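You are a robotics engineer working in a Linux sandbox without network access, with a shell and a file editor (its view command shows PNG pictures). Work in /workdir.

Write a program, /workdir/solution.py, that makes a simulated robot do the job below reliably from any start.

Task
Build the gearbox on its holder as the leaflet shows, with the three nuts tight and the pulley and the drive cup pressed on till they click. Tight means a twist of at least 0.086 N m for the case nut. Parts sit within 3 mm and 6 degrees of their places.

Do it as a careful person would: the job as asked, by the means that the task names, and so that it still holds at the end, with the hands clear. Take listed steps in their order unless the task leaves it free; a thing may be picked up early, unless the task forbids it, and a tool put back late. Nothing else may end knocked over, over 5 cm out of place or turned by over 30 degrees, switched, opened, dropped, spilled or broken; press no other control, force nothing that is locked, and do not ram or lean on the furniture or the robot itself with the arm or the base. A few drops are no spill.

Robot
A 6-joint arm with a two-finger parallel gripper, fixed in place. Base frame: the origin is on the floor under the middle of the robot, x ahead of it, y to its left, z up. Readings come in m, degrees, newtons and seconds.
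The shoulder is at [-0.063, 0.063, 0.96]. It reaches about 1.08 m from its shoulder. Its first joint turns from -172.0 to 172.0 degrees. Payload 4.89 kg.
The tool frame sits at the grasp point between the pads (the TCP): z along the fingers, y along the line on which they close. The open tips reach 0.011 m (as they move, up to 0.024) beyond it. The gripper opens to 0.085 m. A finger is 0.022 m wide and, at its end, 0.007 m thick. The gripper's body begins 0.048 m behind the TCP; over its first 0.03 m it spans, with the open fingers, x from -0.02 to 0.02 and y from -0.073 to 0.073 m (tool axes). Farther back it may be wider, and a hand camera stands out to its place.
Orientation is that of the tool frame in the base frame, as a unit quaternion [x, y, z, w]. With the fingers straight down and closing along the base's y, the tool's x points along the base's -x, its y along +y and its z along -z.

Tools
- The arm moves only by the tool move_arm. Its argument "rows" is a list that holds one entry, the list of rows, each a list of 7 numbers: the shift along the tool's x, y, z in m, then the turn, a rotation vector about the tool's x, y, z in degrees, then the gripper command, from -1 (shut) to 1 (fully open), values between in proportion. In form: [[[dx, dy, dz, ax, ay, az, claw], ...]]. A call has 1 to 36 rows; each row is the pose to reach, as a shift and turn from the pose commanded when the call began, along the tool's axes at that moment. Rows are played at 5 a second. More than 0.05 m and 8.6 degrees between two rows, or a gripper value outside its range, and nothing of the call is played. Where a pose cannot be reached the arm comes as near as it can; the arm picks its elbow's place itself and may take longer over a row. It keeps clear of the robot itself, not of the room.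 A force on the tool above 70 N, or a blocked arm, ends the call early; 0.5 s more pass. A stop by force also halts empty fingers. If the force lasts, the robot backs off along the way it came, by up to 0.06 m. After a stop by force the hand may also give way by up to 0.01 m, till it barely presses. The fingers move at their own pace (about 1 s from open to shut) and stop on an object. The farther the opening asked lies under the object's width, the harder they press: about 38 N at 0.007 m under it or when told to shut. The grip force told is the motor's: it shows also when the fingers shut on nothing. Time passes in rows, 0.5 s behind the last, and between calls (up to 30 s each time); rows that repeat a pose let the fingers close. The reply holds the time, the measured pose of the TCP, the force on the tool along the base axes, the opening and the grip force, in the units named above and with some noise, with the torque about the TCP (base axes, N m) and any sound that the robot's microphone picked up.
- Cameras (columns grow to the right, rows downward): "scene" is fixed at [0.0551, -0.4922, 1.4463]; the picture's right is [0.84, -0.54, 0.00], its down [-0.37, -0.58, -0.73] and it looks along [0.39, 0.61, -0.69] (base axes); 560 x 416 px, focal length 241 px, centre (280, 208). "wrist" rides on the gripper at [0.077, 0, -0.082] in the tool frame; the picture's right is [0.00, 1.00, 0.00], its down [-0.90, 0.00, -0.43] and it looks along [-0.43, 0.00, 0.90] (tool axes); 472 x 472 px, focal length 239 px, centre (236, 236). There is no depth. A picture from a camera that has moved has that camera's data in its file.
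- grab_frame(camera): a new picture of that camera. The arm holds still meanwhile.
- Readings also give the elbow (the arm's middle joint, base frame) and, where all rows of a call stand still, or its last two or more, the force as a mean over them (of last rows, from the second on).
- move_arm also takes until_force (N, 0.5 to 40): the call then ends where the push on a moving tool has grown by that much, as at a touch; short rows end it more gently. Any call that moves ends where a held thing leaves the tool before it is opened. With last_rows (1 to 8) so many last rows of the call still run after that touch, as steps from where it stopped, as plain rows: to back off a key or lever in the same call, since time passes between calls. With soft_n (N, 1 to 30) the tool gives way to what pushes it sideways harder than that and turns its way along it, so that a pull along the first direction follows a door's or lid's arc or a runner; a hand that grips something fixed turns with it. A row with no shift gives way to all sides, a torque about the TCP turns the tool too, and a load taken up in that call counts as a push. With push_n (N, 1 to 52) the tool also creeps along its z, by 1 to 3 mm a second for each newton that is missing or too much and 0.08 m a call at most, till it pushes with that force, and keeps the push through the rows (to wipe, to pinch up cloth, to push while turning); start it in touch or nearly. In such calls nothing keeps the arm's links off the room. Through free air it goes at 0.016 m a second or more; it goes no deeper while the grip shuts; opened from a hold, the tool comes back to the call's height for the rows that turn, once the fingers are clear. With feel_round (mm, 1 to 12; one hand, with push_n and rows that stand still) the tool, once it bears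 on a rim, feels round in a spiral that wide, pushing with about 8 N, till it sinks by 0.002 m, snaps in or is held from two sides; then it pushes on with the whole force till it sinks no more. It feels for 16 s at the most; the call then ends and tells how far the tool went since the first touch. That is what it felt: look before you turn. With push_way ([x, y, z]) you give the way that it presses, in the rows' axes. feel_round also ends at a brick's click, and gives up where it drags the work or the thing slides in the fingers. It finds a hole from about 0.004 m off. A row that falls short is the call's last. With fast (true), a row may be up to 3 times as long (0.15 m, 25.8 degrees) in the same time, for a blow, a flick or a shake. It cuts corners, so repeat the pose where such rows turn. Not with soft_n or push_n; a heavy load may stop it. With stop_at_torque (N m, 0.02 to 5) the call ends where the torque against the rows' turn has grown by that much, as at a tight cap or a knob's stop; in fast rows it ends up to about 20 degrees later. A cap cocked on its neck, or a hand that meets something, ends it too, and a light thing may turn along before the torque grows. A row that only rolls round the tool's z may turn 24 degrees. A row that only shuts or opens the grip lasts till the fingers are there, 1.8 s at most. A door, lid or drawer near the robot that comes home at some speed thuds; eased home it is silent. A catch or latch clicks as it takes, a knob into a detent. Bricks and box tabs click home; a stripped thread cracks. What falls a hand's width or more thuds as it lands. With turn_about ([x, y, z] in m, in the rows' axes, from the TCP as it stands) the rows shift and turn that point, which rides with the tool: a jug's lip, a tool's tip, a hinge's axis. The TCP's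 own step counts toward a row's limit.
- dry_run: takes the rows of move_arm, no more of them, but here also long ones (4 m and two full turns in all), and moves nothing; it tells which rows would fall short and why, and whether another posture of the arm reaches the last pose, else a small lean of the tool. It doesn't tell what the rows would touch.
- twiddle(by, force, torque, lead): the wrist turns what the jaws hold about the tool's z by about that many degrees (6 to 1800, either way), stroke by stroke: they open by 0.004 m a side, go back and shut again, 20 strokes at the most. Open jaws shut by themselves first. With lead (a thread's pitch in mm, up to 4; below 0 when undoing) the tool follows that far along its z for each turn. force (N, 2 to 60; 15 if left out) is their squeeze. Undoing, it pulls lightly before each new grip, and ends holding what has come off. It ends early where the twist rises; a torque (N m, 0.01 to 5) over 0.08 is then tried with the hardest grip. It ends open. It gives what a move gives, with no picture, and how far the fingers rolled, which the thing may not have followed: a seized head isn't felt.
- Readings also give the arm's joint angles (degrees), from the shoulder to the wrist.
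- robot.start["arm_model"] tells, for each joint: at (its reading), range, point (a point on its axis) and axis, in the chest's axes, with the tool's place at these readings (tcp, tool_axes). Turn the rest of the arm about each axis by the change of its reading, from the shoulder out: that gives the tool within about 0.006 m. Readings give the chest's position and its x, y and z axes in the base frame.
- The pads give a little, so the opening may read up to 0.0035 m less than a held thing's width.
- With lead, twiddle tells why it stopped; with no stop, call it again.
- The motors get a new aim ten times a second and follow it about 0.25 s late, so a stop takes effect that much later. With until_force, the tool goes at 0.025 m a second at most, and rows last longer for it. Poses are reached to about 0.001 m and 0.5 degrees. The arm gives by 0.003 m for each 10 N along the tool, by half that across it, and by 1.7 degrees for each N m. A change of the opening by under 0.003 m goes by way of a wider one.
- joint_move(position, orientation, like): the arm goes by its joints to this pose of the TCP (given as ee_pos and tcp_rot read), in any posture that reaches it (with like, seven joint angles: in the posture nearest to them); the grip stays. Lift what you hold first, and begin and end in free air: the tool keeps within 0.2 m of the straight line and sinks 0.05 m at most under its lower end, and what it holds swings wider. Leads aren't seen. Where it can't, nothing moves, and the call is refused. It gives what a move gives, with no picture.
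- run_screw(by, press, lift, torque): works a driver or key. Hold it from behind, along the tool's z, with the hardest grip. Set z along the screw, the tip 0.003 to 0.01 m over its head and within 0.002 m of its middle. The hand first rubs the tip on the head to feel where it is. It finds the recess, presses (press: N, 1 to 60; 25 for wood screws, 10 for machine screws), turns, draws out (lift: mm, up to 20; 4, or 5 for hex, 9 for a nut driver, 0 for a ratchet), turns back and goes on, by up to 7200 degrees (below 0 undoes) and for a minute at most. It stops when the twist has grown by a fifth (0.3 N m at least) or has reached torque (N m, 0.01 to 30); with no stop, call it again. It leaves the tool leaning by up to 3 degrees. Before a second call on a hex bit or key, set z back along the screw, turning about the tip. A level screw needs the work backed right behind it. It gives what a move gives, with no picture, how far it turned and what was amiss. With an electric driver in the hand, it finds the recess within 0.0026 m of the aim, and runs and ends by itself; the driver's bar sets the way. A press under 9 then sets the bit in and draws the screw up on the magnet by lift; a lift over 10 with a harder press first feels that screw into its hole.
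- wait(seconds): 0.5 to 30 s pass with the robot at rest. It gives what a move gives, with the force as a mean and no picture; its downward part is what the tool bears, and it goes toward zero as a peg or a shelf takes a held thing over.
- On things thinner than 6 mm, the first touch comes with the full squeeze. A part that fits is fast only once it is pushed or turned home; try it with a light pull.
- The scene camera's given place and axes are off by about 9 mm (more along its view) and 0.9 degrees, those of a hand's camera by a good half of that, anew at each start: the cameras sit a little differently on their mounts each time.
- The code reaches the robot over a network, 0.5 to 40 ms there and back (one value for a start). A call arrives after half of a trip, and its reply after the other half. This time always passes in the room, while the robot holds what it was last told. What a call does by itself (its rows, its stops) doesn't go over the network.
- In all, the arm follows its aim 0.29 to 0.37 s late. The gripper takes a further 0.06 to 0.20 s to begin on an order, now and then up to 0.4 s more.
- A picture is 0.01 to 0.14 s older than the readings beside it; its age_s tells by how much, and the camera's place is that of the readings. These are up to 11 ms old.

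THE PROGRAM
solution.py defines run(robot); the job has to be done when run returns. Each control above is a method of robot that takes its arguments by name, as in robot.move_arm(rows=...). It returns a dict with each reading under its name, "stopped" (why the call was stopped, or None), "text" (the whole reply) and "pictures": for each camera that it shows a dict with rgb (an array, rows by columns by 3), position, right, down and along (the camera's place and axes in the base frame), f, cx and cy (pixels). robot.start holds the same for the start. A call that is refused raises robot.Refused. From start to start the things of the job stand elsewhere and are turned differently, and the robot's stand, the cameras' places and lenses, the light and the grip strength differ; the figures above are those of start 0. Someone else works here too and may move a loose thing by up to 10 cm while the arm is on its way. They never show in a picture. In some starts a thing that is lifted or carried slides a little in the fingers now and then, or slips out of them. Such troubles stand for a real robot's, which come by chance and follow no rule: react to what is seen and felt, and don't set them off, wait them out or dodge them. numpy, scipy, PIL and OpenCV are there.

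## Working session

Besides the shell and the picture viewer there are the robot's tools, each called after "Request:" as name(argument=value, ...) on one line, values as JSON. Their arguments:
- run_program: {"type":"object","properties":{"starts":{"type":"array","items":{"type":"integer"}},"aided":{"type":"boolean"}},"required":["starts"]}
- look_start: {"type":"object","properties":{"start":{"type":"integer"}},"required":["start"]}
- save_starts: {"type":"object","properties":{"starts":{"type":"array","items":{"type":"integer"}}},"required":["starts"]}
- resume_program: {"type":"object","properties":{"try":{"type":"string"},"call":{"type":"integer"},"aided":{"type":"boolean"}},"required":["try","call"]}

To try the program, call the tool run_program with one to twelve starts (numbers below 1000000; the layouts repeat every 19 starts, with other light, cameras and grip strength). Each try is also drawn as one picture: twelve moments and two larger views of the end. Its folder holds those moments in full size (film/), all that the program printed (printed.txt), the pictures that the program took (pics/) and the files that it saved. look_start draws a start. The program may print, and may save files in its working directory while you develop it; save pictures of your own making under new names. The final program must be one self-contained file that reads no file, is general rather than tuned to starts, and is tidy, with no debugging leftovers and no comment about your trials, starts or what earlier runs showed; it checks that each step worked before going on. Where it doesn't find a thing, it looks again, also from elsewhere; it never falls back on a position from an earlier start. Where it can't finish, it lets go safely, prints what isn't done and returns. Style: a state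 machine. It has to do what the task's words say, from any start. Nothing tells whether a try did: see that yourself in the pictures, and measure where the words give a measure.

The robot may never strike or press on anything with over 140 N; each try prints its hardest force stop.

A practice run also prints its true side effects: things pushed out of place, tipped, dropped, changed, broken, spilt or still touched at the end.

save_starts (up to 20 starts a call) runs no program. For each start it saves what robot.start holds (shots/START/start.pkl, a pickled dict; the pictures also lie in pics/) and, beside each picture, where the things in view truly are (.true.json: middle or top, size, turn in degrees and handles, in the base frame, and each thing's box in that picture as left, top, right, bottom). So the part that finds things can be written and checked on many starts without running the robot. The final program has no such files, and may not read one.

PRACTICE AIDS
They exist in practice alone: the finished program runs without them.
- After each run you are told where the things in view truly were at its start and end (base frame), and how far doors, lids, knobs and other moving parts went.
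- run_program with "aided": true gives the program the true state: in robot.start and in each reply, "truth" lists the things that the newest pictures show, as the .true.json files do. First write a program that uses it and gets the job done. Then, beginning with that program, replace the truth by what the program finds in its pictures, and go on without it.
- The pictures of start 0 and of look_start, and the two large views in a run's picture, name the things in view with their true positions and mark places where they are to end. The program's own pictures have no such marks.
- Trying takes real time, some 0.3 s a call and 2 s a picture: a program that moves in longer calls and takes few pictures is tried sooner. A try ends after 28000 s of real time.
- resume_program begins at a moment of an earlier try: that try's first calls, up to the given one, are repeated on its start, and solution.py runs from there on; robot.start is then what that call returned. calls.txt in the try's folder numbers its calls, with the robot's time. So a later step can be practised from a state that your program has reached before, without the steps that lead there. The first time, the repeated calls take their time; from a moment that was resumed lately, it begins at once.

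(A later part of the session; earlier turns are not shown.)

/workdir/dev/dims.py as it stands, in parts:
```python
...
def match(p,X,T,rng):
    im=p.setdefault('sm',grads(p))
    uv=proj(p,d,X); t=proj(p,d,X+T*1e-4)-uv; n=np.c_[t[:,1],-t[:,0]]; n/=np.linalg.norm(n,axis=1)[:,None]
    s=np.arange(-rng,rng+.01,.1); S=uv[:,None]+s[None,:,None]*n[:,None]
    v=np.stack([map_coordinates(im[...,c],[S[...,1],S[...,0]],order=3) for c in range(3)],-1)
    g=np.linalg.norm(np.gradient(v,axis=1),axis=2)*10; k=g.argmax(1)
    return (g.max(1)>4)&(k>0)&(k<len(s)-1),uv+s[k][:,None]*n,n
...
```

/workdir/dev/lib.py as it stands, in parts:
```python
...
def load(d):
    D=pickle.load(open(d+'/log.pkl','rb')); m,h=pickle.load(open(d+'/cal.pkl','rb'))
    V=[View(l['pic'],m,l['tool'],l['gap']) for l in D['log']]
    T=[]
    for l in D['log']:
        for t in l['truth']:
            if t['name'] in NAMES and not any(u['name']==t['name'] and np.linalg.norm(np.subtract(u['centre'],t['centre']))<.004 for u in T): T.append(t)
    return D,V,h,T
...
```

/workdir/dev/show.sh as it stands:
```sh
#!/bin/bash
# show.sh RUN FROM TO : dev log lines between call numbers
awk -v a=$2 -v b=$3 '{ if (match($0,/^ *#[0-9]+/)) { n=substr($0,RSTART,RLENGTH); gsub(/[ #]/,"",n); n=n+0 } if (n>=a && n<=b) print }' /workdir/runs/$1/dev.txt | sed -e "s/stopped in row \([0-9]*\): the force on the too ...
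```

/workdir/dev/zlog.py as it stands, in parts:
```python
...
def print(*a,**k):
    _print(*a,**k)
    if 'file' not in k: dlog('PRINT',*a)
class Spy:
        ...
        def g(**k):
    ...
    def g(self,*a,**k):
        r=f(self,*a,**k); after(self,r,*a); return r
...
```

```bash
cd /workdir; cat > /tmp/g.py <<'EOF'
import pickle,glob,numpy as np
for d in sorted(glob.glob('/workdir/runs/017_*')):
    D=pickle.load(open(d+'/dev.pkl','rb')); g=[c[4]['grasp_force'] for c in D['calls']]
    print(d[-8:],np.percentile(g,97).round(1),end='; ')
print()
print([c[4]['text'] for c in D['calls'] if c[3]==2][0])
EOF
python /tmp/g.py; echo ---- 1; dev/show.sh 017_start1 95 175 190
```

```text
7_start0 38.2; 7_start1 28.8; _start11 38.2; _start13 41.1; _start16 43.1; _start18 39.2; 7_start2 43.3; 7_start3 27.2; 7_start4 38.1; 7_start5 26.2; 7_start7 21.3; 7_start9 34.2; 
time: 145.1
ee_pos: [0.4036, 0.3993, 0.7619]
tcp_rot: [-0.606, 0.795, 0.004, 0.002]
force: [-0.6, -0.1, 1.9]
mean force: [0.06, 0.03, 0.15]
ft_torque: [-0.08, 0.01, 0.0]
gripper_width: 0.0536
grasp_force: 33.1
joint angles: [34.4, 28.0, 0.0, 119.9, 148.1, 89.6, -40.3]
elbow: [0.2214, 0.1203, 1.3353]
joints allow a turn about the tool's z of: [210.0, -130.0]
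chest position: [-0.0, 0.0002, 0.9599]
chest axes: [[1.0, 0.0, 0.0], [0.0, 1.0, 0.0], [0.0, 0.0, 1.0]]
---- 1
    #102 {uf: 5} tcp [56.1 -0.2 34.1] F [-0.4  0.6  0.9] Tz 0.0 w 15.5 TOUCH r7 
#105 t=206 CHECK small bearing at 56, 0 mm tries 0
#108 t=209 PICK small bearing at 33, 0 mm tries 0 [small bearing [-189.4   18.3   -4.6] lean 0 30/0/14.0 aside False]
    refit moved [ 0.2 -0.  -0. ] like 1.23 lean 0.0 err [0.5 0.2 0.3] tilt 0
    refit moved [-0.1  0.1 -0. ] like 1.16 lean 0.0 err [0.4 0.3 0.3] tilt 0
    #115 {uf: 6} tcp [-163.5   18.    18.6] F [0.6 0.4 0.7] Tz 0.02 w 29.6 None 
    gripped w 16.0
#118 t=226 INSERT small bearing at 33, 0 mm tries 0
    #119 {} tcp [32.8 -0.1 52.3] F [0.1 0.3 0.2] Tz -0.02 w 0.0 stopped in row 18: the held thing left the tool; the commanded pose is now the measured one 
PRINT insert: the small bearing slipped out of the fingers
#120 t=232 LOOK_AROUND small bearing at 33, 0 mm tries 1
    cpu 16
    belt pulley [  20. -137.   -4.] 0 1.12; case nut [135. -54.  -1.] 0 1.18; case nut [  4. 139.  -1.] 0 1.20; small carrier [ 45. 143.  -2.] 0 1.24; top shaft [ -9. -77.  15.] 0 1.08; diff
#130 t=245 PICK small bearing at 33, 0 mm tries 1 [small bearing [ 6.7 -0.7 13.3] lean 0 90/0/14.0 aside False]
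    refit moved [ 0.3  0.4 -0. ] like 0.77 lean 0.0 err [-1.5 -0.4  1.3] tilt 21
    refit moved [-0.4 -0.2 -0. ] like 0.59 lean 0.0 err [-1.9 -0.6  1.3] tilt 21
    #137 {uf: 6} tcp [31.9 -1.2 37.2] F [-0.3  0.5 -0.5] Tz 0.04 w 30.4 None 
PRINT pick: the fingers did not close on the small bearing
#147 t=284 LOOK_AROUND small bearing at 33, 0 mm tries 2
    cpu 16
    belt pulley [  20. -137.   -4.] 0 1.12; case nut [135. -54.  -1.] 0 1.18; case nut [  4. 139.  -1.] 0 1.20; small carrier [ 45. 143.  -2.] 0 1.24; top shaft [ -9. -77.  15.] 0 1.06; diff
#157 t=298 PICK small bearing at 33, 0 mm tries 2 [small bearing [ 6.9 -0.7 13.3] lean 0 90/0/14.0 aside False]
    refit moved [ 0.6  0.2 -0. ] like 0.84 lean 0.0 err [-0.2  0.1  4.3] tilt 0
    refit moved [-0.1 -0.1 -0. ] like 0.66 lean 0.0 err [-0.3 -0.1  4.3] tilt 0
    #166 {uf: 6} tcp [33.4 -0.3 36.6] F [-0.9 -0.3 -0.1] Tz -0.05 w 29.5 None 
PRINT pick: the fingers did not close on the small bearing
#168 t=331 LOOK_AROUND small bearing at 33, 0 mm tries 3
    cpu 17
    belt pulley [  20. -137.   -4.] 0 1.12; case nut [135. -54.  -1.] 0 1.18; case nut [  4. 139.  -1.] 0 1.20; small carrier [ 45. 143.  -2.] 0 1.24; top shaft [ -9. -77.  15.] 0 1.06; diff
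```

```bash
cd /workdir; for s in 2 16; do echo ---- $s; n=$(grep -m1 "PICK differential" runs/017_start$s/dev.txt | sed 's/#\([0-9]*\).*/\1/'); dev/show.sh 017_start$s $n $((n+62)) 170; done
```

```text
---- 2
#391 t=719 PICK differential gear at 0, 0 mm tries 0 [differential gear [-249.4   63.    14.7] lean 29 180/0/14.0 aside False]
    refit moved [-1.3 -0.4  0.1] like 0.78 lean 27.2 err [-1.3  0.   0.6] tilt 29
    refit moved [-0.8  0.1  0.9] like 0.93 lean 28.3 err [-2.1  0.1  1.5] tilt 29
    #404 {uf: 6} tcp [-220.6   52.3   33.7] F [ 0.6 -0.3 -0.4] Tz 0.02 w 24.7 None 
    gripped w 10.9
#407 t=746 INSERT differential gear at 0, 0 mm tries 0
    held [-0.6  0.1 42.9] axis [  -0.   -0. -100.] w 10.9 err [ 0.8 -0.3 -2.3] tilt 1
    #419 {uf: 5} tcp [-0.8 -0.7 52.1] F [0.5 0.3 0.5] Tz 0.01 w 10.9 TOUCH r6 
    #420 {'push_n': 10, 'feel_round': 2.5} tcp [-2.1 -1.4 52.1] F [ 1.1 -1.2 -0.8] Tz 0.01 w 10.9 stopped in row 3: it sank and bears again, or is held from two sides; th
    held [-1.2  0.3 42.9] axis [   0.1    0.1 -100. ] w 10.9 err [ 0.1  0.4 -1.9] tilt 1
    #432 {uf: 5} tcp [-1.4 -0.2 52. ] F [-0.8  0.1  0.9] Tz 0.0 w 10.9 TOUCH r8 
    #433 {'push_n': 10, 'feel_round': 2.5} tcp [-3.1 -0.2 51.8] F [ -1.1 -10.4   5.4] Tz 0.03 w 10.9 None 
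    held [-1.6  0.3 42.9] axis [   0.     0.3 -100. ] w 10.9 err [-0.7  0.5 -1.7] tilt 6
    #445 {uf: 5} tcp [-1.7 -0.5 55.8] F [0.8 0.7 0.3] Tz 0.01 w 10.9 TOUCH r4 
    #446 {'push_n': 10, 'feel_round': 2.5} tcp [-1.3 -0.5 51.5] F [-1.3 -3.5  6.8] Tz 0.02 w 10.9 None 
PRINT insert: the differential gear does not go in
#447 t=838 SET_ASIDE differential gear at 0, 0 mm tries 1
    held [-1.1  0.3 42.9] axis [   0.1    0.4 -100. ] w 10.9 err [-0.2  0.  -1.7] tilt 1
    #451 {uf: 3} tcp [-194.5   -1.2   37. ] F [ 0.1 -0.9  0.4] Tz 0.04 w 10.9 TOUCH r10 
---- 16
#217 t=388 PICK differential gear at 0, 0 mm tries 0 [differential gear [-96.7 -49.7  14.1] lean 29 0/0/14.0 aside False]
    refit moved [ 2.9 -1.  -0.2] like 0.67 lean 26.6 err [-0.7 -1.5 -0. ] tilt 29
    refit moved [-0.8  0.9  1.4] like 0.74 lean 25.7 err [-1.5 -0.6  1.3] tilt 29
    #227 {uf: 6} tcp [-77.2 -50.   33.6] F [-0.6 -0.5  0.3] Tz -0.02 w 24.0 None 
    gripped w 11.4
#230 t=410 INSERT differential gear at 0, 0 mm tries 0
    held [-0.7  0.  43. ] axis [   0.   -0. -100.] w 11.4 err [ 0.   0.4 -0.8] tilt 3
    #242 {uf: 5} tcp [ 0.5  0.5 50.9] F [ 0.5 -0.6  0.3] Tz -0.03 w 11.4 TOUCH r9 
    #243 {'push_n': 10, 'feel_round': 2.5} tcp [-1.3  0.2 51.2] F [ 0.1 -1.6  1. ] Tz -0.01 w 11.4 stopped in row 3: it sank and bears again, or is held from two sides; t
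    held [-0.9 -0.  42.9] axis [  -0.2   -0.  -100. ] w 11.4 err [ 0.7 -0.3 -1.3] tilt 4
    #255 {uf: 5} tcp [ 1.3  0.4 51. ] F [0.1 0.6 0.1] Tz 0.0 w 11.4 TOUCH r8 
    #256 {'push_n': 10, 'feel_round': 2.5} tcp [-0.6 -1.6 51. ] F [ 1.5 -0.3  0.5] Tz 0.01 w 11.4 stopped in row 3: it sank and bears again, or is held from two sides; th
    held [-1.  -0.1 42.8] axis [  -0.6   -0.2 -100. ] w 11.4 err [-0.4  0.  -1.6] tilt 3
    #262 {uf: 5} tcp [ 1.7 -0.7 50.8] F [ 0.7 -0.5  0.8] Tz 0.01 w 11.4 TOUCH r9 
    #263 {'push_n': 10, 'feel_round': 2.5} tcp [-1.   0.5 51.1] F [-0.5 -1.9  0.9] Tz 0.0 w 11.4 stopped in row 3: it sank and bears again, or is held from two sides; the
PRINT insert: the differential gear does not go in
#264 t=474 SET_ASIDE differential gear at 0, 0 mm tries 1
    held [-1.  -0.1 42.7] axis [  -0.8   -0.3 -100. ] w 11.4 err [ 0.5 -0.  -1.6] tilt 3
    #268 {uf: 3} tcp [-114.   -71.    36.1] F [0.2 0.7 0.2] Tz 0.0 w 11.4 TOUCH r10 
#271 t=489 LOOK_AROUND differential gear at 0, 0 mm tries 2
    cpu 18
    differential gear [-141.  -70.   14.] 0 0.94; case nut [ 23. -74.  -1.] 0 1.19; case nut [-130.   46.   -1.] 0 1.16
```

```bash
cd /workdir; for s in 5 7 18; do echo ---- $s; n=$(grep -m1 "left the tool" runs/017_start$s/dev.txt | sed 's/ *#\([0-9]*\).*/\1/'); dev/show.sh 017_start$s $((n-5)) $((n+14)) 330 | grep -v cpu; done; grep -c "left the tool" runs/017_*/dev.txt | tr '\n' ' '; echo; grep -h "^    held" runs/017_*/dev.txt | grep -v "tilt [0-3]\b" | cut -c1-120
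```

```text
---- 5
    #486 {uf: 6} tcp [190.9  -5.1  22.8] F [-0.1  0.7 -0.5] Tz 0.02 w 34.5 None 
    gripped w 20.0
#488 t=885 INSERT small carrier at 33, 0 mm tries 0
    #489 {} tcp [101.9  -2.7  93.1] F [-0.4  1.1  1.3] Tz -0.02 w 0.0 stopped in row 13: the held thing left the tool; the commanded pose is now the measured one 
PRINT insert: the small carrier slipped out of the fingers
#490 t=891 LOOK_AROUND small carrier at 33, 0 mm tries 1
    drive cup [204. -70.   5.] 0 1.03; small carrier [129.  -5.  -2.] 0 1.25; case nut [198.  53.  -1.] 0 1.23; belt pulley [ 63. 110.  -2.] 0 1.21
#500 t=903 PICK small carrier at 33, 0 mm tries 1 [small carrier [128.6  -5.1  -2. ] lean 0 0/0/14.0 aside False]
    refit moved [ 0.1 -0.2 -0. ] like 1.27 lean 0.0 err [0.3 0.2 0.1] tilt 0
    refit moved [-0.3  0.3 -0. ] like 1.19 lean 0.0 err [0.  0.5 0.1] tilt 0
---- 7
    #357 {uf: 6} tcp [75.2 84.9 21.8] F [ 0.3  0.5 -0.2] Tz 0.02 w 34.5 None 
    gripped w 20.4
#359 t=654 INSERT small carrier at 33, 0 mm tries 0
    #360 {} tcp [60.1 56.  91.1] F [ 0.3 -0.5 -0.9] Tz 0.03 w 0.1 stopped in row 9: the held thing left the tool; the commanded pose is now the measured one 
PRINT insert: the small carrier slipped out of the fingers
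#361 t=658 LOOK_AROUND small carrier at 33, 0 mm tries 1
    drive cup [161.  62.   5.] 0 1.03; small carrier [49. 84. -2.] 0 1.25; belt pulley [109.  95.  -2.] 0 1.21
#371 t=670 PICK small carrier at 33, 0 mm tries 1 [small carrier [49.4 83.9 -2. ] lean 0 285/0/14.0 aside False]
    refit moved [-0.1 -0.3 -0. ] like 1.26 lean 0.0 err [-0.2 -0.6 -0.2] tilt 0
    refit moved [ 0.1  0.3 -0. ] like 1.24 lean 0.0 err [-0.1 -0.3 -0.2] tilt 0
---- 18
    #283 {uf: 6} tcp [-256.2  -14.8   17.9] F [ 0.  -0.8  0.4] Tz -0.03 w 37.5 None 
    gripped w 23.4
#285 t=541 INSERT large bearing at 0, 0 mm tries 0
    #286 {} tcp [-103.7   -5.7   75.4] F [ 1.2 -0.9  1.4] Tz 0.0 w 0.2 stopped in row 10: the held thing left the tool; the commanded pose is now the measured one 
PRINT insert: the large bearing slipped out of the fingers
#287 t=545 LOOK_AROUND large bearing at 0, 0 mm tries 1
    large carrier [-101.  -56.   -2.] 0 1.24; large bearing [-255.  -14.   -5.] 0 1.04
#297 t=558 PICK large bearing at 0, 0 mm tries 1 [large bearing [-255.3  -14.4   -4.6] lean 0 75/0/14.0 aside False]
    refit moved [ 0.4  0.1 -0. ] like 1.18 lean 0.0 err [ 0.  -0.2  0.2] tilt 0
    refit moved [-0.   0.1  0. ] like 1.15 lean 0.0 err [ 0.  -0.1  0.2] tilt 0
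runs/017_start0/dev.txt:0 runs/017_start1/dev.txt:1 runs/017_start11/dev.txt:0 runs/017_start13/dev.txt:0 runs/017_start16/dev.txt:0 runs/017_start18/dev.txt:1 runs/017_start2/dev.txt:0 runs/017_start3/dev.txt:0 runs/017_start4/dev.txt:0 runs/017_start5/dev.txt:2 runs/017_start7/dev.txt:2 runs/017_start9/dev.txt:0 
    held [ 1.3  0.1 43.6] axis [   0.5    0.  -100. ] w 7.6 err [ 1.1 -0.1 -1.3] tilt 7
    held [ 0.8 -0.1 42.9] axis [   0.1    0.1 -100. ] w 7.7 err [ 0.6 -0.5 -2.9] tilt 6
    held [ 1.4 -0.2 42.9] axis [  -0.     0.1 -100. ] w 7.7 err [ 1.  -0.3 -1.3] tilt 8
    held [24.3  0.  37.4] axis [-70.9  -0.1 -70.6] w 11.7 err [-1.1  0.2  0. ] tilt 29
    held [-0.9 -0.  42.9] axis [  -0.2   -0.  -100. ] w 11.4 err [ 0.7 -0.3 -1.3] tilt 4
    held [ 0.9  0.1 44.1] axis [   0.8    0.1 -100. ] w 7.5 err [ 2.5 -0.  -1.7] tilt 6
    held [ 0.3  0.1 44.1] axis [   0.8    0.1 -100. ] w 7.5 err [ 1.2  0.5 -0.8] tilt 8
    held [-0.3  0.2 44.1] axis [   0.8    0.2 -100. ] w 7.5 err [ 0.5  0.2 -0.5] tilt 6
    held [14.3 -0.1 44.1] axis [-34.3  -0.2 -93.9] w 11.5 err [-0.6 -0.4 -1.2] tilt 29
    held [-0.3 -0.2 43.4] axis [  4.1  -0.1 -99.9] w 7.6 err [-0.4 -0.8 -0.9] tilt 5
    held [ 0.2  0.1 42.3] axis [ -3.6   0.1 -99.9] w 7.8 err [ 2.   0.  -1.1] tilt 4
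    held [ 0.2 -0.1 43.1] axis [   0.9    0.  -100. ] w 7.5 err [ 1.1 -0.5 -2.6] tilt 4
    held [-1.6  0.3 42.9] axis [   0.     0.3 -100. ] w 10.9 err [-0.7  0.5 -1.7] tilt 6
    held [13.8  0.  42.8] axis [-34.2   0.  -94. ] w 7.6 err [ 0.8 -0.5 -0.5] tilt 38
    held [-0.2  0.  32.6] axis [  -0.4   -0.  -100. ] w 15.5 err [-0.7  0.2 10.2] tilt 5
    held [-0.5 -0.  32.6] axis [  -0.4   -0.  -100. ] w 15.5 err [-1.4  0.2 10.3] tilt 5
```

```bash
cd /workdir; s=11; n=$(grep -m1 "PICK top shaft" runs/017_start$s/dev.txt | sed 's/#\([0-9]*\).*/\1/'); dev/show.sh 017_start$s $n 480 150 | grep -v cpu | head -60; grep "PICK\|PRINT" runs/017_start11/dev.txt | tail -9 | cut -c1-150
```

```text
#210 t=363 PICK top shaft at 56, 0 mm tries 0 [top shaft [-37.2 130.6  14.5] lean 0 300/0/14.0 aside False]
    refit moved [-0.2 -0.4 -0. ] like 1.02 lean 0.0 err [ 0.6 -0.5 -0.6] tilt 0
    refit moved [-0.1  0.2 -0. ] like 0.86 lean 0.0 err [ 0.5 -0.3 -0.6] tilt 0
    #217 {uf: 6} tcp [-10.8 130.4  34.7] F [ 0.1 -0.2 -0.4] Tz 0.04 w 21.0 None 
    gripped w 7.7
#219 t=382 INSERT top shaft at 56, 0 mm tries 0
    held [-0.   0.  42.7] axis [   0.   -0. -100.] w 7.7 err [-0.1 -0.7  0.4] tilt 0
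    #231 {uf: 5} tcp [55.7  0.2 49.5] F [0.  0.1 0.5] Tz -0.01 w 7.7 TOUCH r9 
#234 t=404 CHECK top shaft at 56, 0 mm tries 0
#237 t=406 PICK top shaft at 56, 0 mm tries 1 [top shaft [28.5  0.4 31.4] lean 2 255/0/14.0 aside False]
    refit moved [-0.1  0.   0.4] like 0.52 lean 1.8 err [1.  0.2 2.7] tilt 0
    refit moved [ 0.1  0.1 -0. ] like 0.49 lean 1.8 err [1.1 0.2 2.7] tilt 0
    #244 {uf: 6} tcp [53.1  1.7 52.6] F [-0.3 -0.1  0.5] Tz -0.02 w 21.1 None 
    gripped w 7.7
#254 t=430 INSERT top shaft at 56, 0 mm tries 1
    held [-0.6  0.  43.5] axis [ -4.    0.  -99.9] w 7.7 err [ 1.  -0.1 -1.9] tilt 2
    #258 {uf: 5} tcp [53.3  0.4 52.7] F [1.1 1.  0.2] Tz 0.0 w 7.7 TOUCH r7 
    #259 {'push_n': 10, 'feel_round': 2.5} tcp [53.5  1.6 52.2] F [-0.1  2.3  6.7] Tz 0.0 w 7.7 None 
    held [ 0.1  0.1 43.5] axis [ -3.9   0.1 -99.9] w 7.7 err [ 1.3 -0.4 -2.2] tilt 0
    #267 {uf: 5} tcp [53.3 -0.2 52.1] F [ 0.1 -0.2  0.4] Tz 0.04 w 7.7 TOUCH r6 
    #268 {'push_n': 10, 'feel_round': 2.5} tcp [53.6  1.2 52.2] F [1.5 3.4 6.9] Tz 0.01 w 7.7 None 
    held [ 0.5  0.2 43.5] axis [ -3.9   0.1 -99.9] w 7.7 err [ 2.5  0.4 -2.1] tilt 0
    #280 {uf: 5} tcp [54.2  0.2 52.1] F [ 1.   0.9 -0.1] Tz -0.02 w 7.7 TOUCH r7 
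    #281 {'push_n': 10, 'feel_round': 2.5} tcp [53.5  1.9 51.6] F [-3.9  3.1  6.4] Tz 0.0 w 7.7 None 
PRINT insert: the top shaft does not go in
#282 t=515 SET_ASIDE top shaft at 56, 0 mm tries 2
    held [ 0.   0.1 43.5] axis [ -3.9   0.2 -99.9] w 7.7 err [ 0.9  0.3 -1.2] tilt 1
    #286 {uf: 3} tcp [164.5  75.2  37.1] F [-0.7 -0.6  0.3] Tz -0.02 w 7.7 TOUCH r6 
#289 t=529 LOOK_AROUND top shaft at 56, 0 mm tries 3
    case nut [113. -14.  -1.] 0 1.20; top shaft [140.  77.  15.] 0 0.75; belt pulley [52. 90. -2.] 0 1.19
#299 t=541 PICK top shaft at 56, 0 mm tries 3 [top shaft [140.1  77.4  14.5] lean 0 285/0/14.0 aside False]
    refit moved [-0.6 -0.2  0. ] like 1.08 lean 0.0 err [-0.5 -0.6 -0.6] tilt 0
    refit moved [0.4 0.7 0. ] like 0.90 lean 0.0 err [-0.1  0.2 -0.6] tilt 0
    #309 {uf: 6} tcp [166.1  76.1  35.3] F [ 0.   0.5 -0.7] Tz -0.01 w 21.6 None 
    gripped w 7.8
#319 t=590 INSERT top shaft at 56, 0 mm tries 3
    held [-0.9  0.  43.1] axis [   0.5   -0.  -100. ] w 7.8 err [ 0.2 -0.2  0.1] tilt 0
    #331 {uf: 5} tcp [54.4  0.7 49.8] F [1.2 0.1 0.7] Tz -0.01 w 7.8 TOUCH r9 
#334 t=611 CHECK top shaft at 56, 0 mm tries 3
#337 t=614 PICK top shaft at 56, 0 mm tries 4 [top shaft [28.4  0.6 31.2] lean 2 255/0/14.0 aside False]
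    refit moved [ 0.2 -0.2  0.7] like 0.57 lean 1.5 err [ 0.6 -0.1  2.7] tilt 0
    refit moved [-0.3  0.1 -0. ] like 0.65 lean 1.5 err [ 0.3 -0.1  2.7] tilt 0
    #346 {uf: 6} tcp [54.7  2.7 51.9] F [-0.6  0.2  0. ] Tz -0.02 w 21.2 None 
    gripped w 7.6
#351 t=635 INSERT top shaft at 56, 0 mm tries 4
    held [ 1.   0.1 43.5] axis [  -0.9    0.  -100. ] w 7.6 err [ 1.3  0.5 -2.3] tilt 1
    #362 {uf: 5} tcp [56.3 -0.5 52.7] F [1.7 0.1 0.7] Tz -0.01 w 7.6 TOUCH r9 
    #363 {'push_n': 10, 'feel_round': 2.5} tcp [55.2  1.3 52.2] F [-2.6  2.9  9. ] Tz -0.04 w 7.6 None 
    held [ 1.9  0.2 43.5] axis [  -0.9    0.1 -100. ] w 7.6 err [ 1.8  0.  -1.5] tilt 1
    #371 {uf: 5} tcp [57.1  0.3 52.2] F [2.3 3.3 0.5] Tz 0.01 w 7.6 TOUCH r8 
    #372 {'push_n': 10, 'feel_round': 2.5} tcp [56.   1.8 51.6] F [-3.8  4.9  6.9] Tz -0.01 w 7.6 None 
    held [ 1.3  0.1 43.5] axis [  -1.     0.1 -100. ] w 7.6 err [ 0.7  0.3 -1. ] tilt 1
    #379 {uf: 5} tcp [57.1  0.6 51.8] F [0.  0.5 0.1] Tz -0.01 w 7.6 TOUCH r7 
    #380 {'push_n': 10, 'feel_round': 2.5} tcp [55.8 -2.4 51.8] F [ 0.  -1.5 -0.2] Tz 0.02 w 7.6 stopped in row 3: it sank and bears again, or is held
PRINT insert: the top shaft does not go in
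#381 t=713 SET_ASIDE top shaft at 56, 0 mm tries 5
    held [ 0.8  0.2 43.5] axis [  -1.    0. -100.] w 7.6 err [ 1.2  0.4 -1.2] tilt 2
    #385 {uf: 3} tcp [167.7  69.6  37.2] F [ 0.6  0.  -0.3] Tz 0.01 w 7.6 TOUCH r9 
#388 t=727 LOOK_AROUND top shaft at 56, 0 mm tries 6
    case nut [113. -14.  -1.] 0 1.19; top shaft [141.  70.  15.] 0 0.76; belt pulley [52. 90. -2.] 0 1.18
PRINT Not done: upper case at 0, 0 mm
PRINT Not done: small carrier at 56, 0 mm
PRINT Not done: small carrier at 33, 0 mm
PRINT Not done: large carrier at 0, 0 mm
PRINT Not done: case nut at 18.2, 20.4 mm
PRINT Not done: case nut at 18.2, -20.4 mm
PRINT Not done: case nut at 82, 0 mm
PRINT Not done: drive cup at 0, 0 mm
PRINT Not done: belt pulley at 56, 0 mm
```

```bash
cd /workdir; cat > /tmp/g.py <<'EOF'
import re,glob,numpy as np
for d in sorted(glob.glob('/workdir/runs/017_*')):
    L=open(d+'/dev.txt').read().split('\n'); first=False; out=[]
    for l in L:
        m=re.match(r'#(\d+) .*PICK.*\[([a-z ]+) \[.*lean (\d+) (\S+)',l)
        if m: name=m.group(2); n=m.group(1); ln=m.group(3); g=m.group(4)
        if 'gripped' in l: first=True
        if l.startswith('    held') and first:
            first=False; a=re.findall(r'\[([^\]]*)\]',l)
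            if len(a)<3: out.append(f'{n} {name} no truth'); continue
            x=np.fromstring(a[0],sep=' '); e=np.fromstring(a[2],sep=' '); t=int(re.search(r'tilt (\d+)',l).group(1))
            if np.abs(e).max()>1.3 or (t>3 and ln=='0' and g.split('/')[1]=='0') or (abs(x[0])>1.5 and g.split('/')[1]=='0'): out.append(f'{n} {name} l{ln} {g} x{x[0]} e{e} t{t}')
    print(d[-8:],*out,sep='\n    ')
EOF
python /tmp/g.py
```

```text
7_start0
    183 top shaft l1 75/0/14.0 x1.3 e[ 2.4  0.2 -3.3] t0
    227 top shaft l1 75/0/14.0 x-1.2 e[ 0.3  0.3 -2.9] t2
7_start1
_start11
    237 top shaft l2 255/0/14.0 x-0.6 e[ 1.  -0.1 -1.9] t2
    337 top shaft l2 255/0/14.0 x1.0 e[ 1.3  0.5 -2.3] t1
    425 top shaft l1 255/0/14.0 x1.0 e[ 2.2 -0.4 -2.1] t0
    506 idler gear l0 255/0/7.0 x1.0 e[ 2.1  0.3 -2.5] t0
    604 idler gear l2 345/0/14.0 x2.4 e[ 1.5  0.6 -1.5] t2
    669 idler gear l2 15/0/7.0 x1.1 e[ 1.6  0.2 -1. ] t1
_start13
_start16
    189 idler gear l0 15/0/14.0 x-1.2 e[-1.4 -0.2  0.5] t1
_start18
    359 top shaft l0 120/0/14.0 x0.3 e[ 2.  -0.3 -2.9] t1
7_start2
    255 idler gear l2 270/0/14.0 x0.5 e[ 1.4 -0.  -1.1] t3
    295 idler gear l2 240/0/7.0 x0.9 e[ 2.   0.2 -3. ] t2
    347 idler gear l3 210/0/14.0 x0.2 e[ 1.1 -0.5 -2.6] t4
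    391 differential gear l29 180/0/14.0 x-0.6 e[ 0.8 -0.3 -2.3] t1
7_start3
    222 differential gear l0 30/30/14.0 x18.7 e[-1.5 -0.3  0.2] t0
7_start4
    462 case nut l5 180/-10/14.0 x-6.1 e[-1.5  0.2  1.1] t0
7_start5
    283 top shaft l1 75/0/14.0 x1.0 e[ 1.5 -0.  -2.5] t1
    360 idler gear l3 60/0/14.0 x0.5 e[ 1.2  0.8 -2.5] t3
7_start7
7_start9
```

```bash
cd /workdir; n=$(grep -B4 -m1 "PRINT pick" runs/017_start13/dev.txt | grep -m1 -o "^#[0-9]*" | tr -d '#'); dev/show.sh 017_start13 $((n-30)) $((n+25)) 210 | grep -v "cpu\|uf:" | head -24; echo ---- 18; dev/show.sh 017_start18 50 150 210 | grep -v "cpu\|uf:" | head -30; cat > /tmp/g.py <<'EOF'
import re,glob,numpy as np,collections
R=collections.defaultdict(list)
for d in sorted(glob.glob('/workdir/runs/017_*')):
    for l in open(d+'/dev.txt'):
        m=re.match(r'#(\d+) .*PICK.*\[([a-z ]+) \[',l)
        if m: name=m.group(2)
        m=re.search(r'refit.*like (\S+) lean (\S+) err \[([^\]]*)\] tilt (\d+)',l)
        if m:
            e=np.linalg.norm(np.fromstring(m.group(3),sep=' ')); R[name,e<1.6 and abs(float(m.group(2))-int(m.group(4)))<5].append(float(m.group(1)))
for k in sorted(R): print(k,len(R[k]),np.sort(R[k])[:4] if k[1] else np.sort(R[k])[-4:])
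EOF
python /tmp/g.py
```

```text
    gripped w 10.8
#320 t=564 INSERT differential gear at 0, 0 mm tries 1
    held [ 0.4 -0.  42.7] axis [  -0.3   -0.1 -100. ] w 10.8 err [-0.3  0.1  0.3] tilt 1
#335 t=586 CHECK differential gear at 0, 0 mm tries 1
#338 t=589 PICK differential gear at 0, 0 mm tries 2 [differential gear [-26.6   0.2  30.9] lean 3 0/0/14.0 aside False]
    refit moved [0.6 0.1 1. ] like 0.59 lean 4.4 err [1.8 0.6 3. ] tilt 0
    refit moved [ 0.1 -0.2 -1.9] like 0.43 lean 4.6 err [1.9 0.5 1.1] tilt 0
PRINT pick: the differential gear is not where it was
#344 t=601 LOOK_AROUND differential gear at 0, 0 mm tries 3
    large carrier [90. 85. -2.] 0 1.21; case nut [-35.  91.  -1.] 0 1.15
#354 t=613 SURVEY differential gear at 0, 0 mm tries 3
    drive cup [-114. -169.    3.] 0 1.06; upper case [212. -21.   2.] 1 1.20; small carrier [119. -46.  -2.] 0 1.18; belt pulley [121.  33.  -2.] 0 1.17; large carrier [90. 84. -2.] 0 1.19; case nut [152.  78. 
---- 18
#52 t=91 PICK lower case at 0, 0 mm tries 0 [idler gear [34.3  6.1 15.5] lean 0 45/0/14.0 aside True]
    refit moved [ 0.2  0.4 -0. ] like 0.55 lean 0.0 err [ 0.2 -0.  -0.6] tilt 0
    refit moved [-0.2 -0.1 -0. ] like 0.44 lean 0.0 err [ 0.  -0.2 -0.6] tilt 0
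PRINT pick: the idler gear is not where it was
#58 t=131 LOOK_AROUND lower case at 0, 0 mm tries 1
    large carrier [-101.  -56.   -2.] 0 1.17; case nut [136. -15.  -1.] 0 1.20; small carrier [144.  47.  -2.] 0 1.20; small carrier [120.  98.  -2.] 0 1.18; case nut [ 48. 102.  -1.] 0 1.18; idler gear [34.  6
#68 t=143 PICK lower case at 0, 0 mm tries 1 [idler gear [34.1  6.  15.5] lean 0 45/0/14.0 aside True]
    refit moved [ 0.2  0.5 -0. ] like 0.52 lean 0.0 err [ 0.   0.1 -0.6] tilt 0
    refit moved [ 0.  -0.2 -0. ] like 0.43 lean 0.0 err [ 0.  -0.1 -0.6] tilt 0
PRINT pick: the idler gear is not where it was
#74 t=165 LOOK_AROUND lower case at 0, 0 mm tries 2
    large carrier [-101.  -56.   -2.] 0 1.17; case nut [136. -15.  -1.] 0 1.21; small carrier [143.  47.  -2.] 0 1.21; small carrier [120.  98.  -2.] 0 1.18; case nut [ 48. 102.  -1.] 0 1.19; idler gear [34.  6
#84 t=177 PICK lower case at 0, 0 mm tries 2 [idler gear [34.2  6.  15.5] lean 0 45/0/14.0 aside True]
    refit moved [ 0.2 -0.1 -0. ] like 0.55 lean 0.0 err [ 0.1 -0.5 -0.6] tilt 0
    refit moved [-0.1  0.1 -0. ] like 0.44 lean 0.0 err [ 0.  -0.4 -0.6] tilt 0
PRINT pick: the idler gear is not where it was
#90 t=201 LOOK_AROUND lower case at 0, 0 mm tries 3
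    large carrier [-101.  -56.   -2.] 0 1.17; case nut [136. -15.  -1.] 0 1.21; small carrier [144.  47.  -2.] 0 1.20; small carrier [120.  98.  -2.] 0 1.17; case nut [ 48. 102.  -1.] 0 1.18; idler gear [34.  6
#100 t=213 PICK lower case at 0, 0 mm tries 3 [idler gear [34.3  6.  15.5] lean 0 45/0/14.0 aside True]
    refit moved [ 0.   0.2 -0. ] like 0.56 lean 0.0 err [-0.  -0.3 -0.6] tilt 0
    refit moved [0.1 0.2 0. ] like 0.46 lean 0.0 err [ 0.1 -0.1 -0.6] tilt 0
    gripped w 7.6
#111 t=241 SET_ASIDE lower case at 0, 0 mm tries 3
    held [ 0.4 -0.1 41.9] axis [   0.1    0.  -100. ] w 7.6 err [0.5 0.2 0.4] tilt 0
#118 t=255 LOOK_AROUND lower case at 0, 0 mm tries 4
    large carrier [-101.  -56.   -2.] 0 1.17; idler gear [100. -70.   8.] 0 1.03; case nut [136. -15.  -1.] 0 1.21; small carrier [144.  47.  -2.] 0 1.20; small carrier [120.  98.  -2.] 0 1.18; case nut [ 48. 1
#128 t=267 PICK lower case at 0, 0 mm tries 4 [lower case [-193.9  -14.3   12.2] lean 0 0/0/14.0 aside False]
    refit moved [0.4 0.3 0.3] like 1.05 lean 1.1 err [ 0.5 -0.3  0.3] tilt 0 yaw 0.3
    refit moved [-0.2 -0.2 -0.4] like 1.06 lean 0.7 err [ 0.3 -0.5 -0. ] tilt 0 yaw 0.2
    gripped w 53.7
('belt pulley', True) 14 [1.11 1.11 1.12 1.15]
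('case nut', np.False_) 5 [1.03 1.06 1.15 1.18]
('case nut', True) 72 [1.11 1.11 1.12 1.12]
('differential gear', np.False_) 7 [0.61 0.67 0.74 0.93]
('differential gear', True) 31 [0.76 0.78 0.79 0.82]
('drive cup', True) 12 [0.88 0.88 0.93 0.94]
('idler gear', np.False_) 23 [0.61 0.61 0.63 0.63]
('idler gear', True) 38 [0.43 0.44 0.44 0.46]
('large bearing', True) 26 [1.03 1.04 1.04 1.07]
('large carrier', True) 20 [1.14 1.16 1.18 1.18]
('lower case', True) 24 [1.   1.   1.04 1.05]
('small bearing', np.False_) 13 [0.83 0.83 0.84 0.84]
('small bearing', True) 55 [0.97 0.97 0.98 0.98]
('small carrier', True) 40 [1.09 1.16 1.16 1.17]
('top shaft', np.False_) 14 [0.57 0.57 0.57 0.65]
('top shaft', True) 30 [0.58 0.62 0.73 0.75]
('upper case', True) 22 [1.07 1.08 1.1  1.1 ]
```

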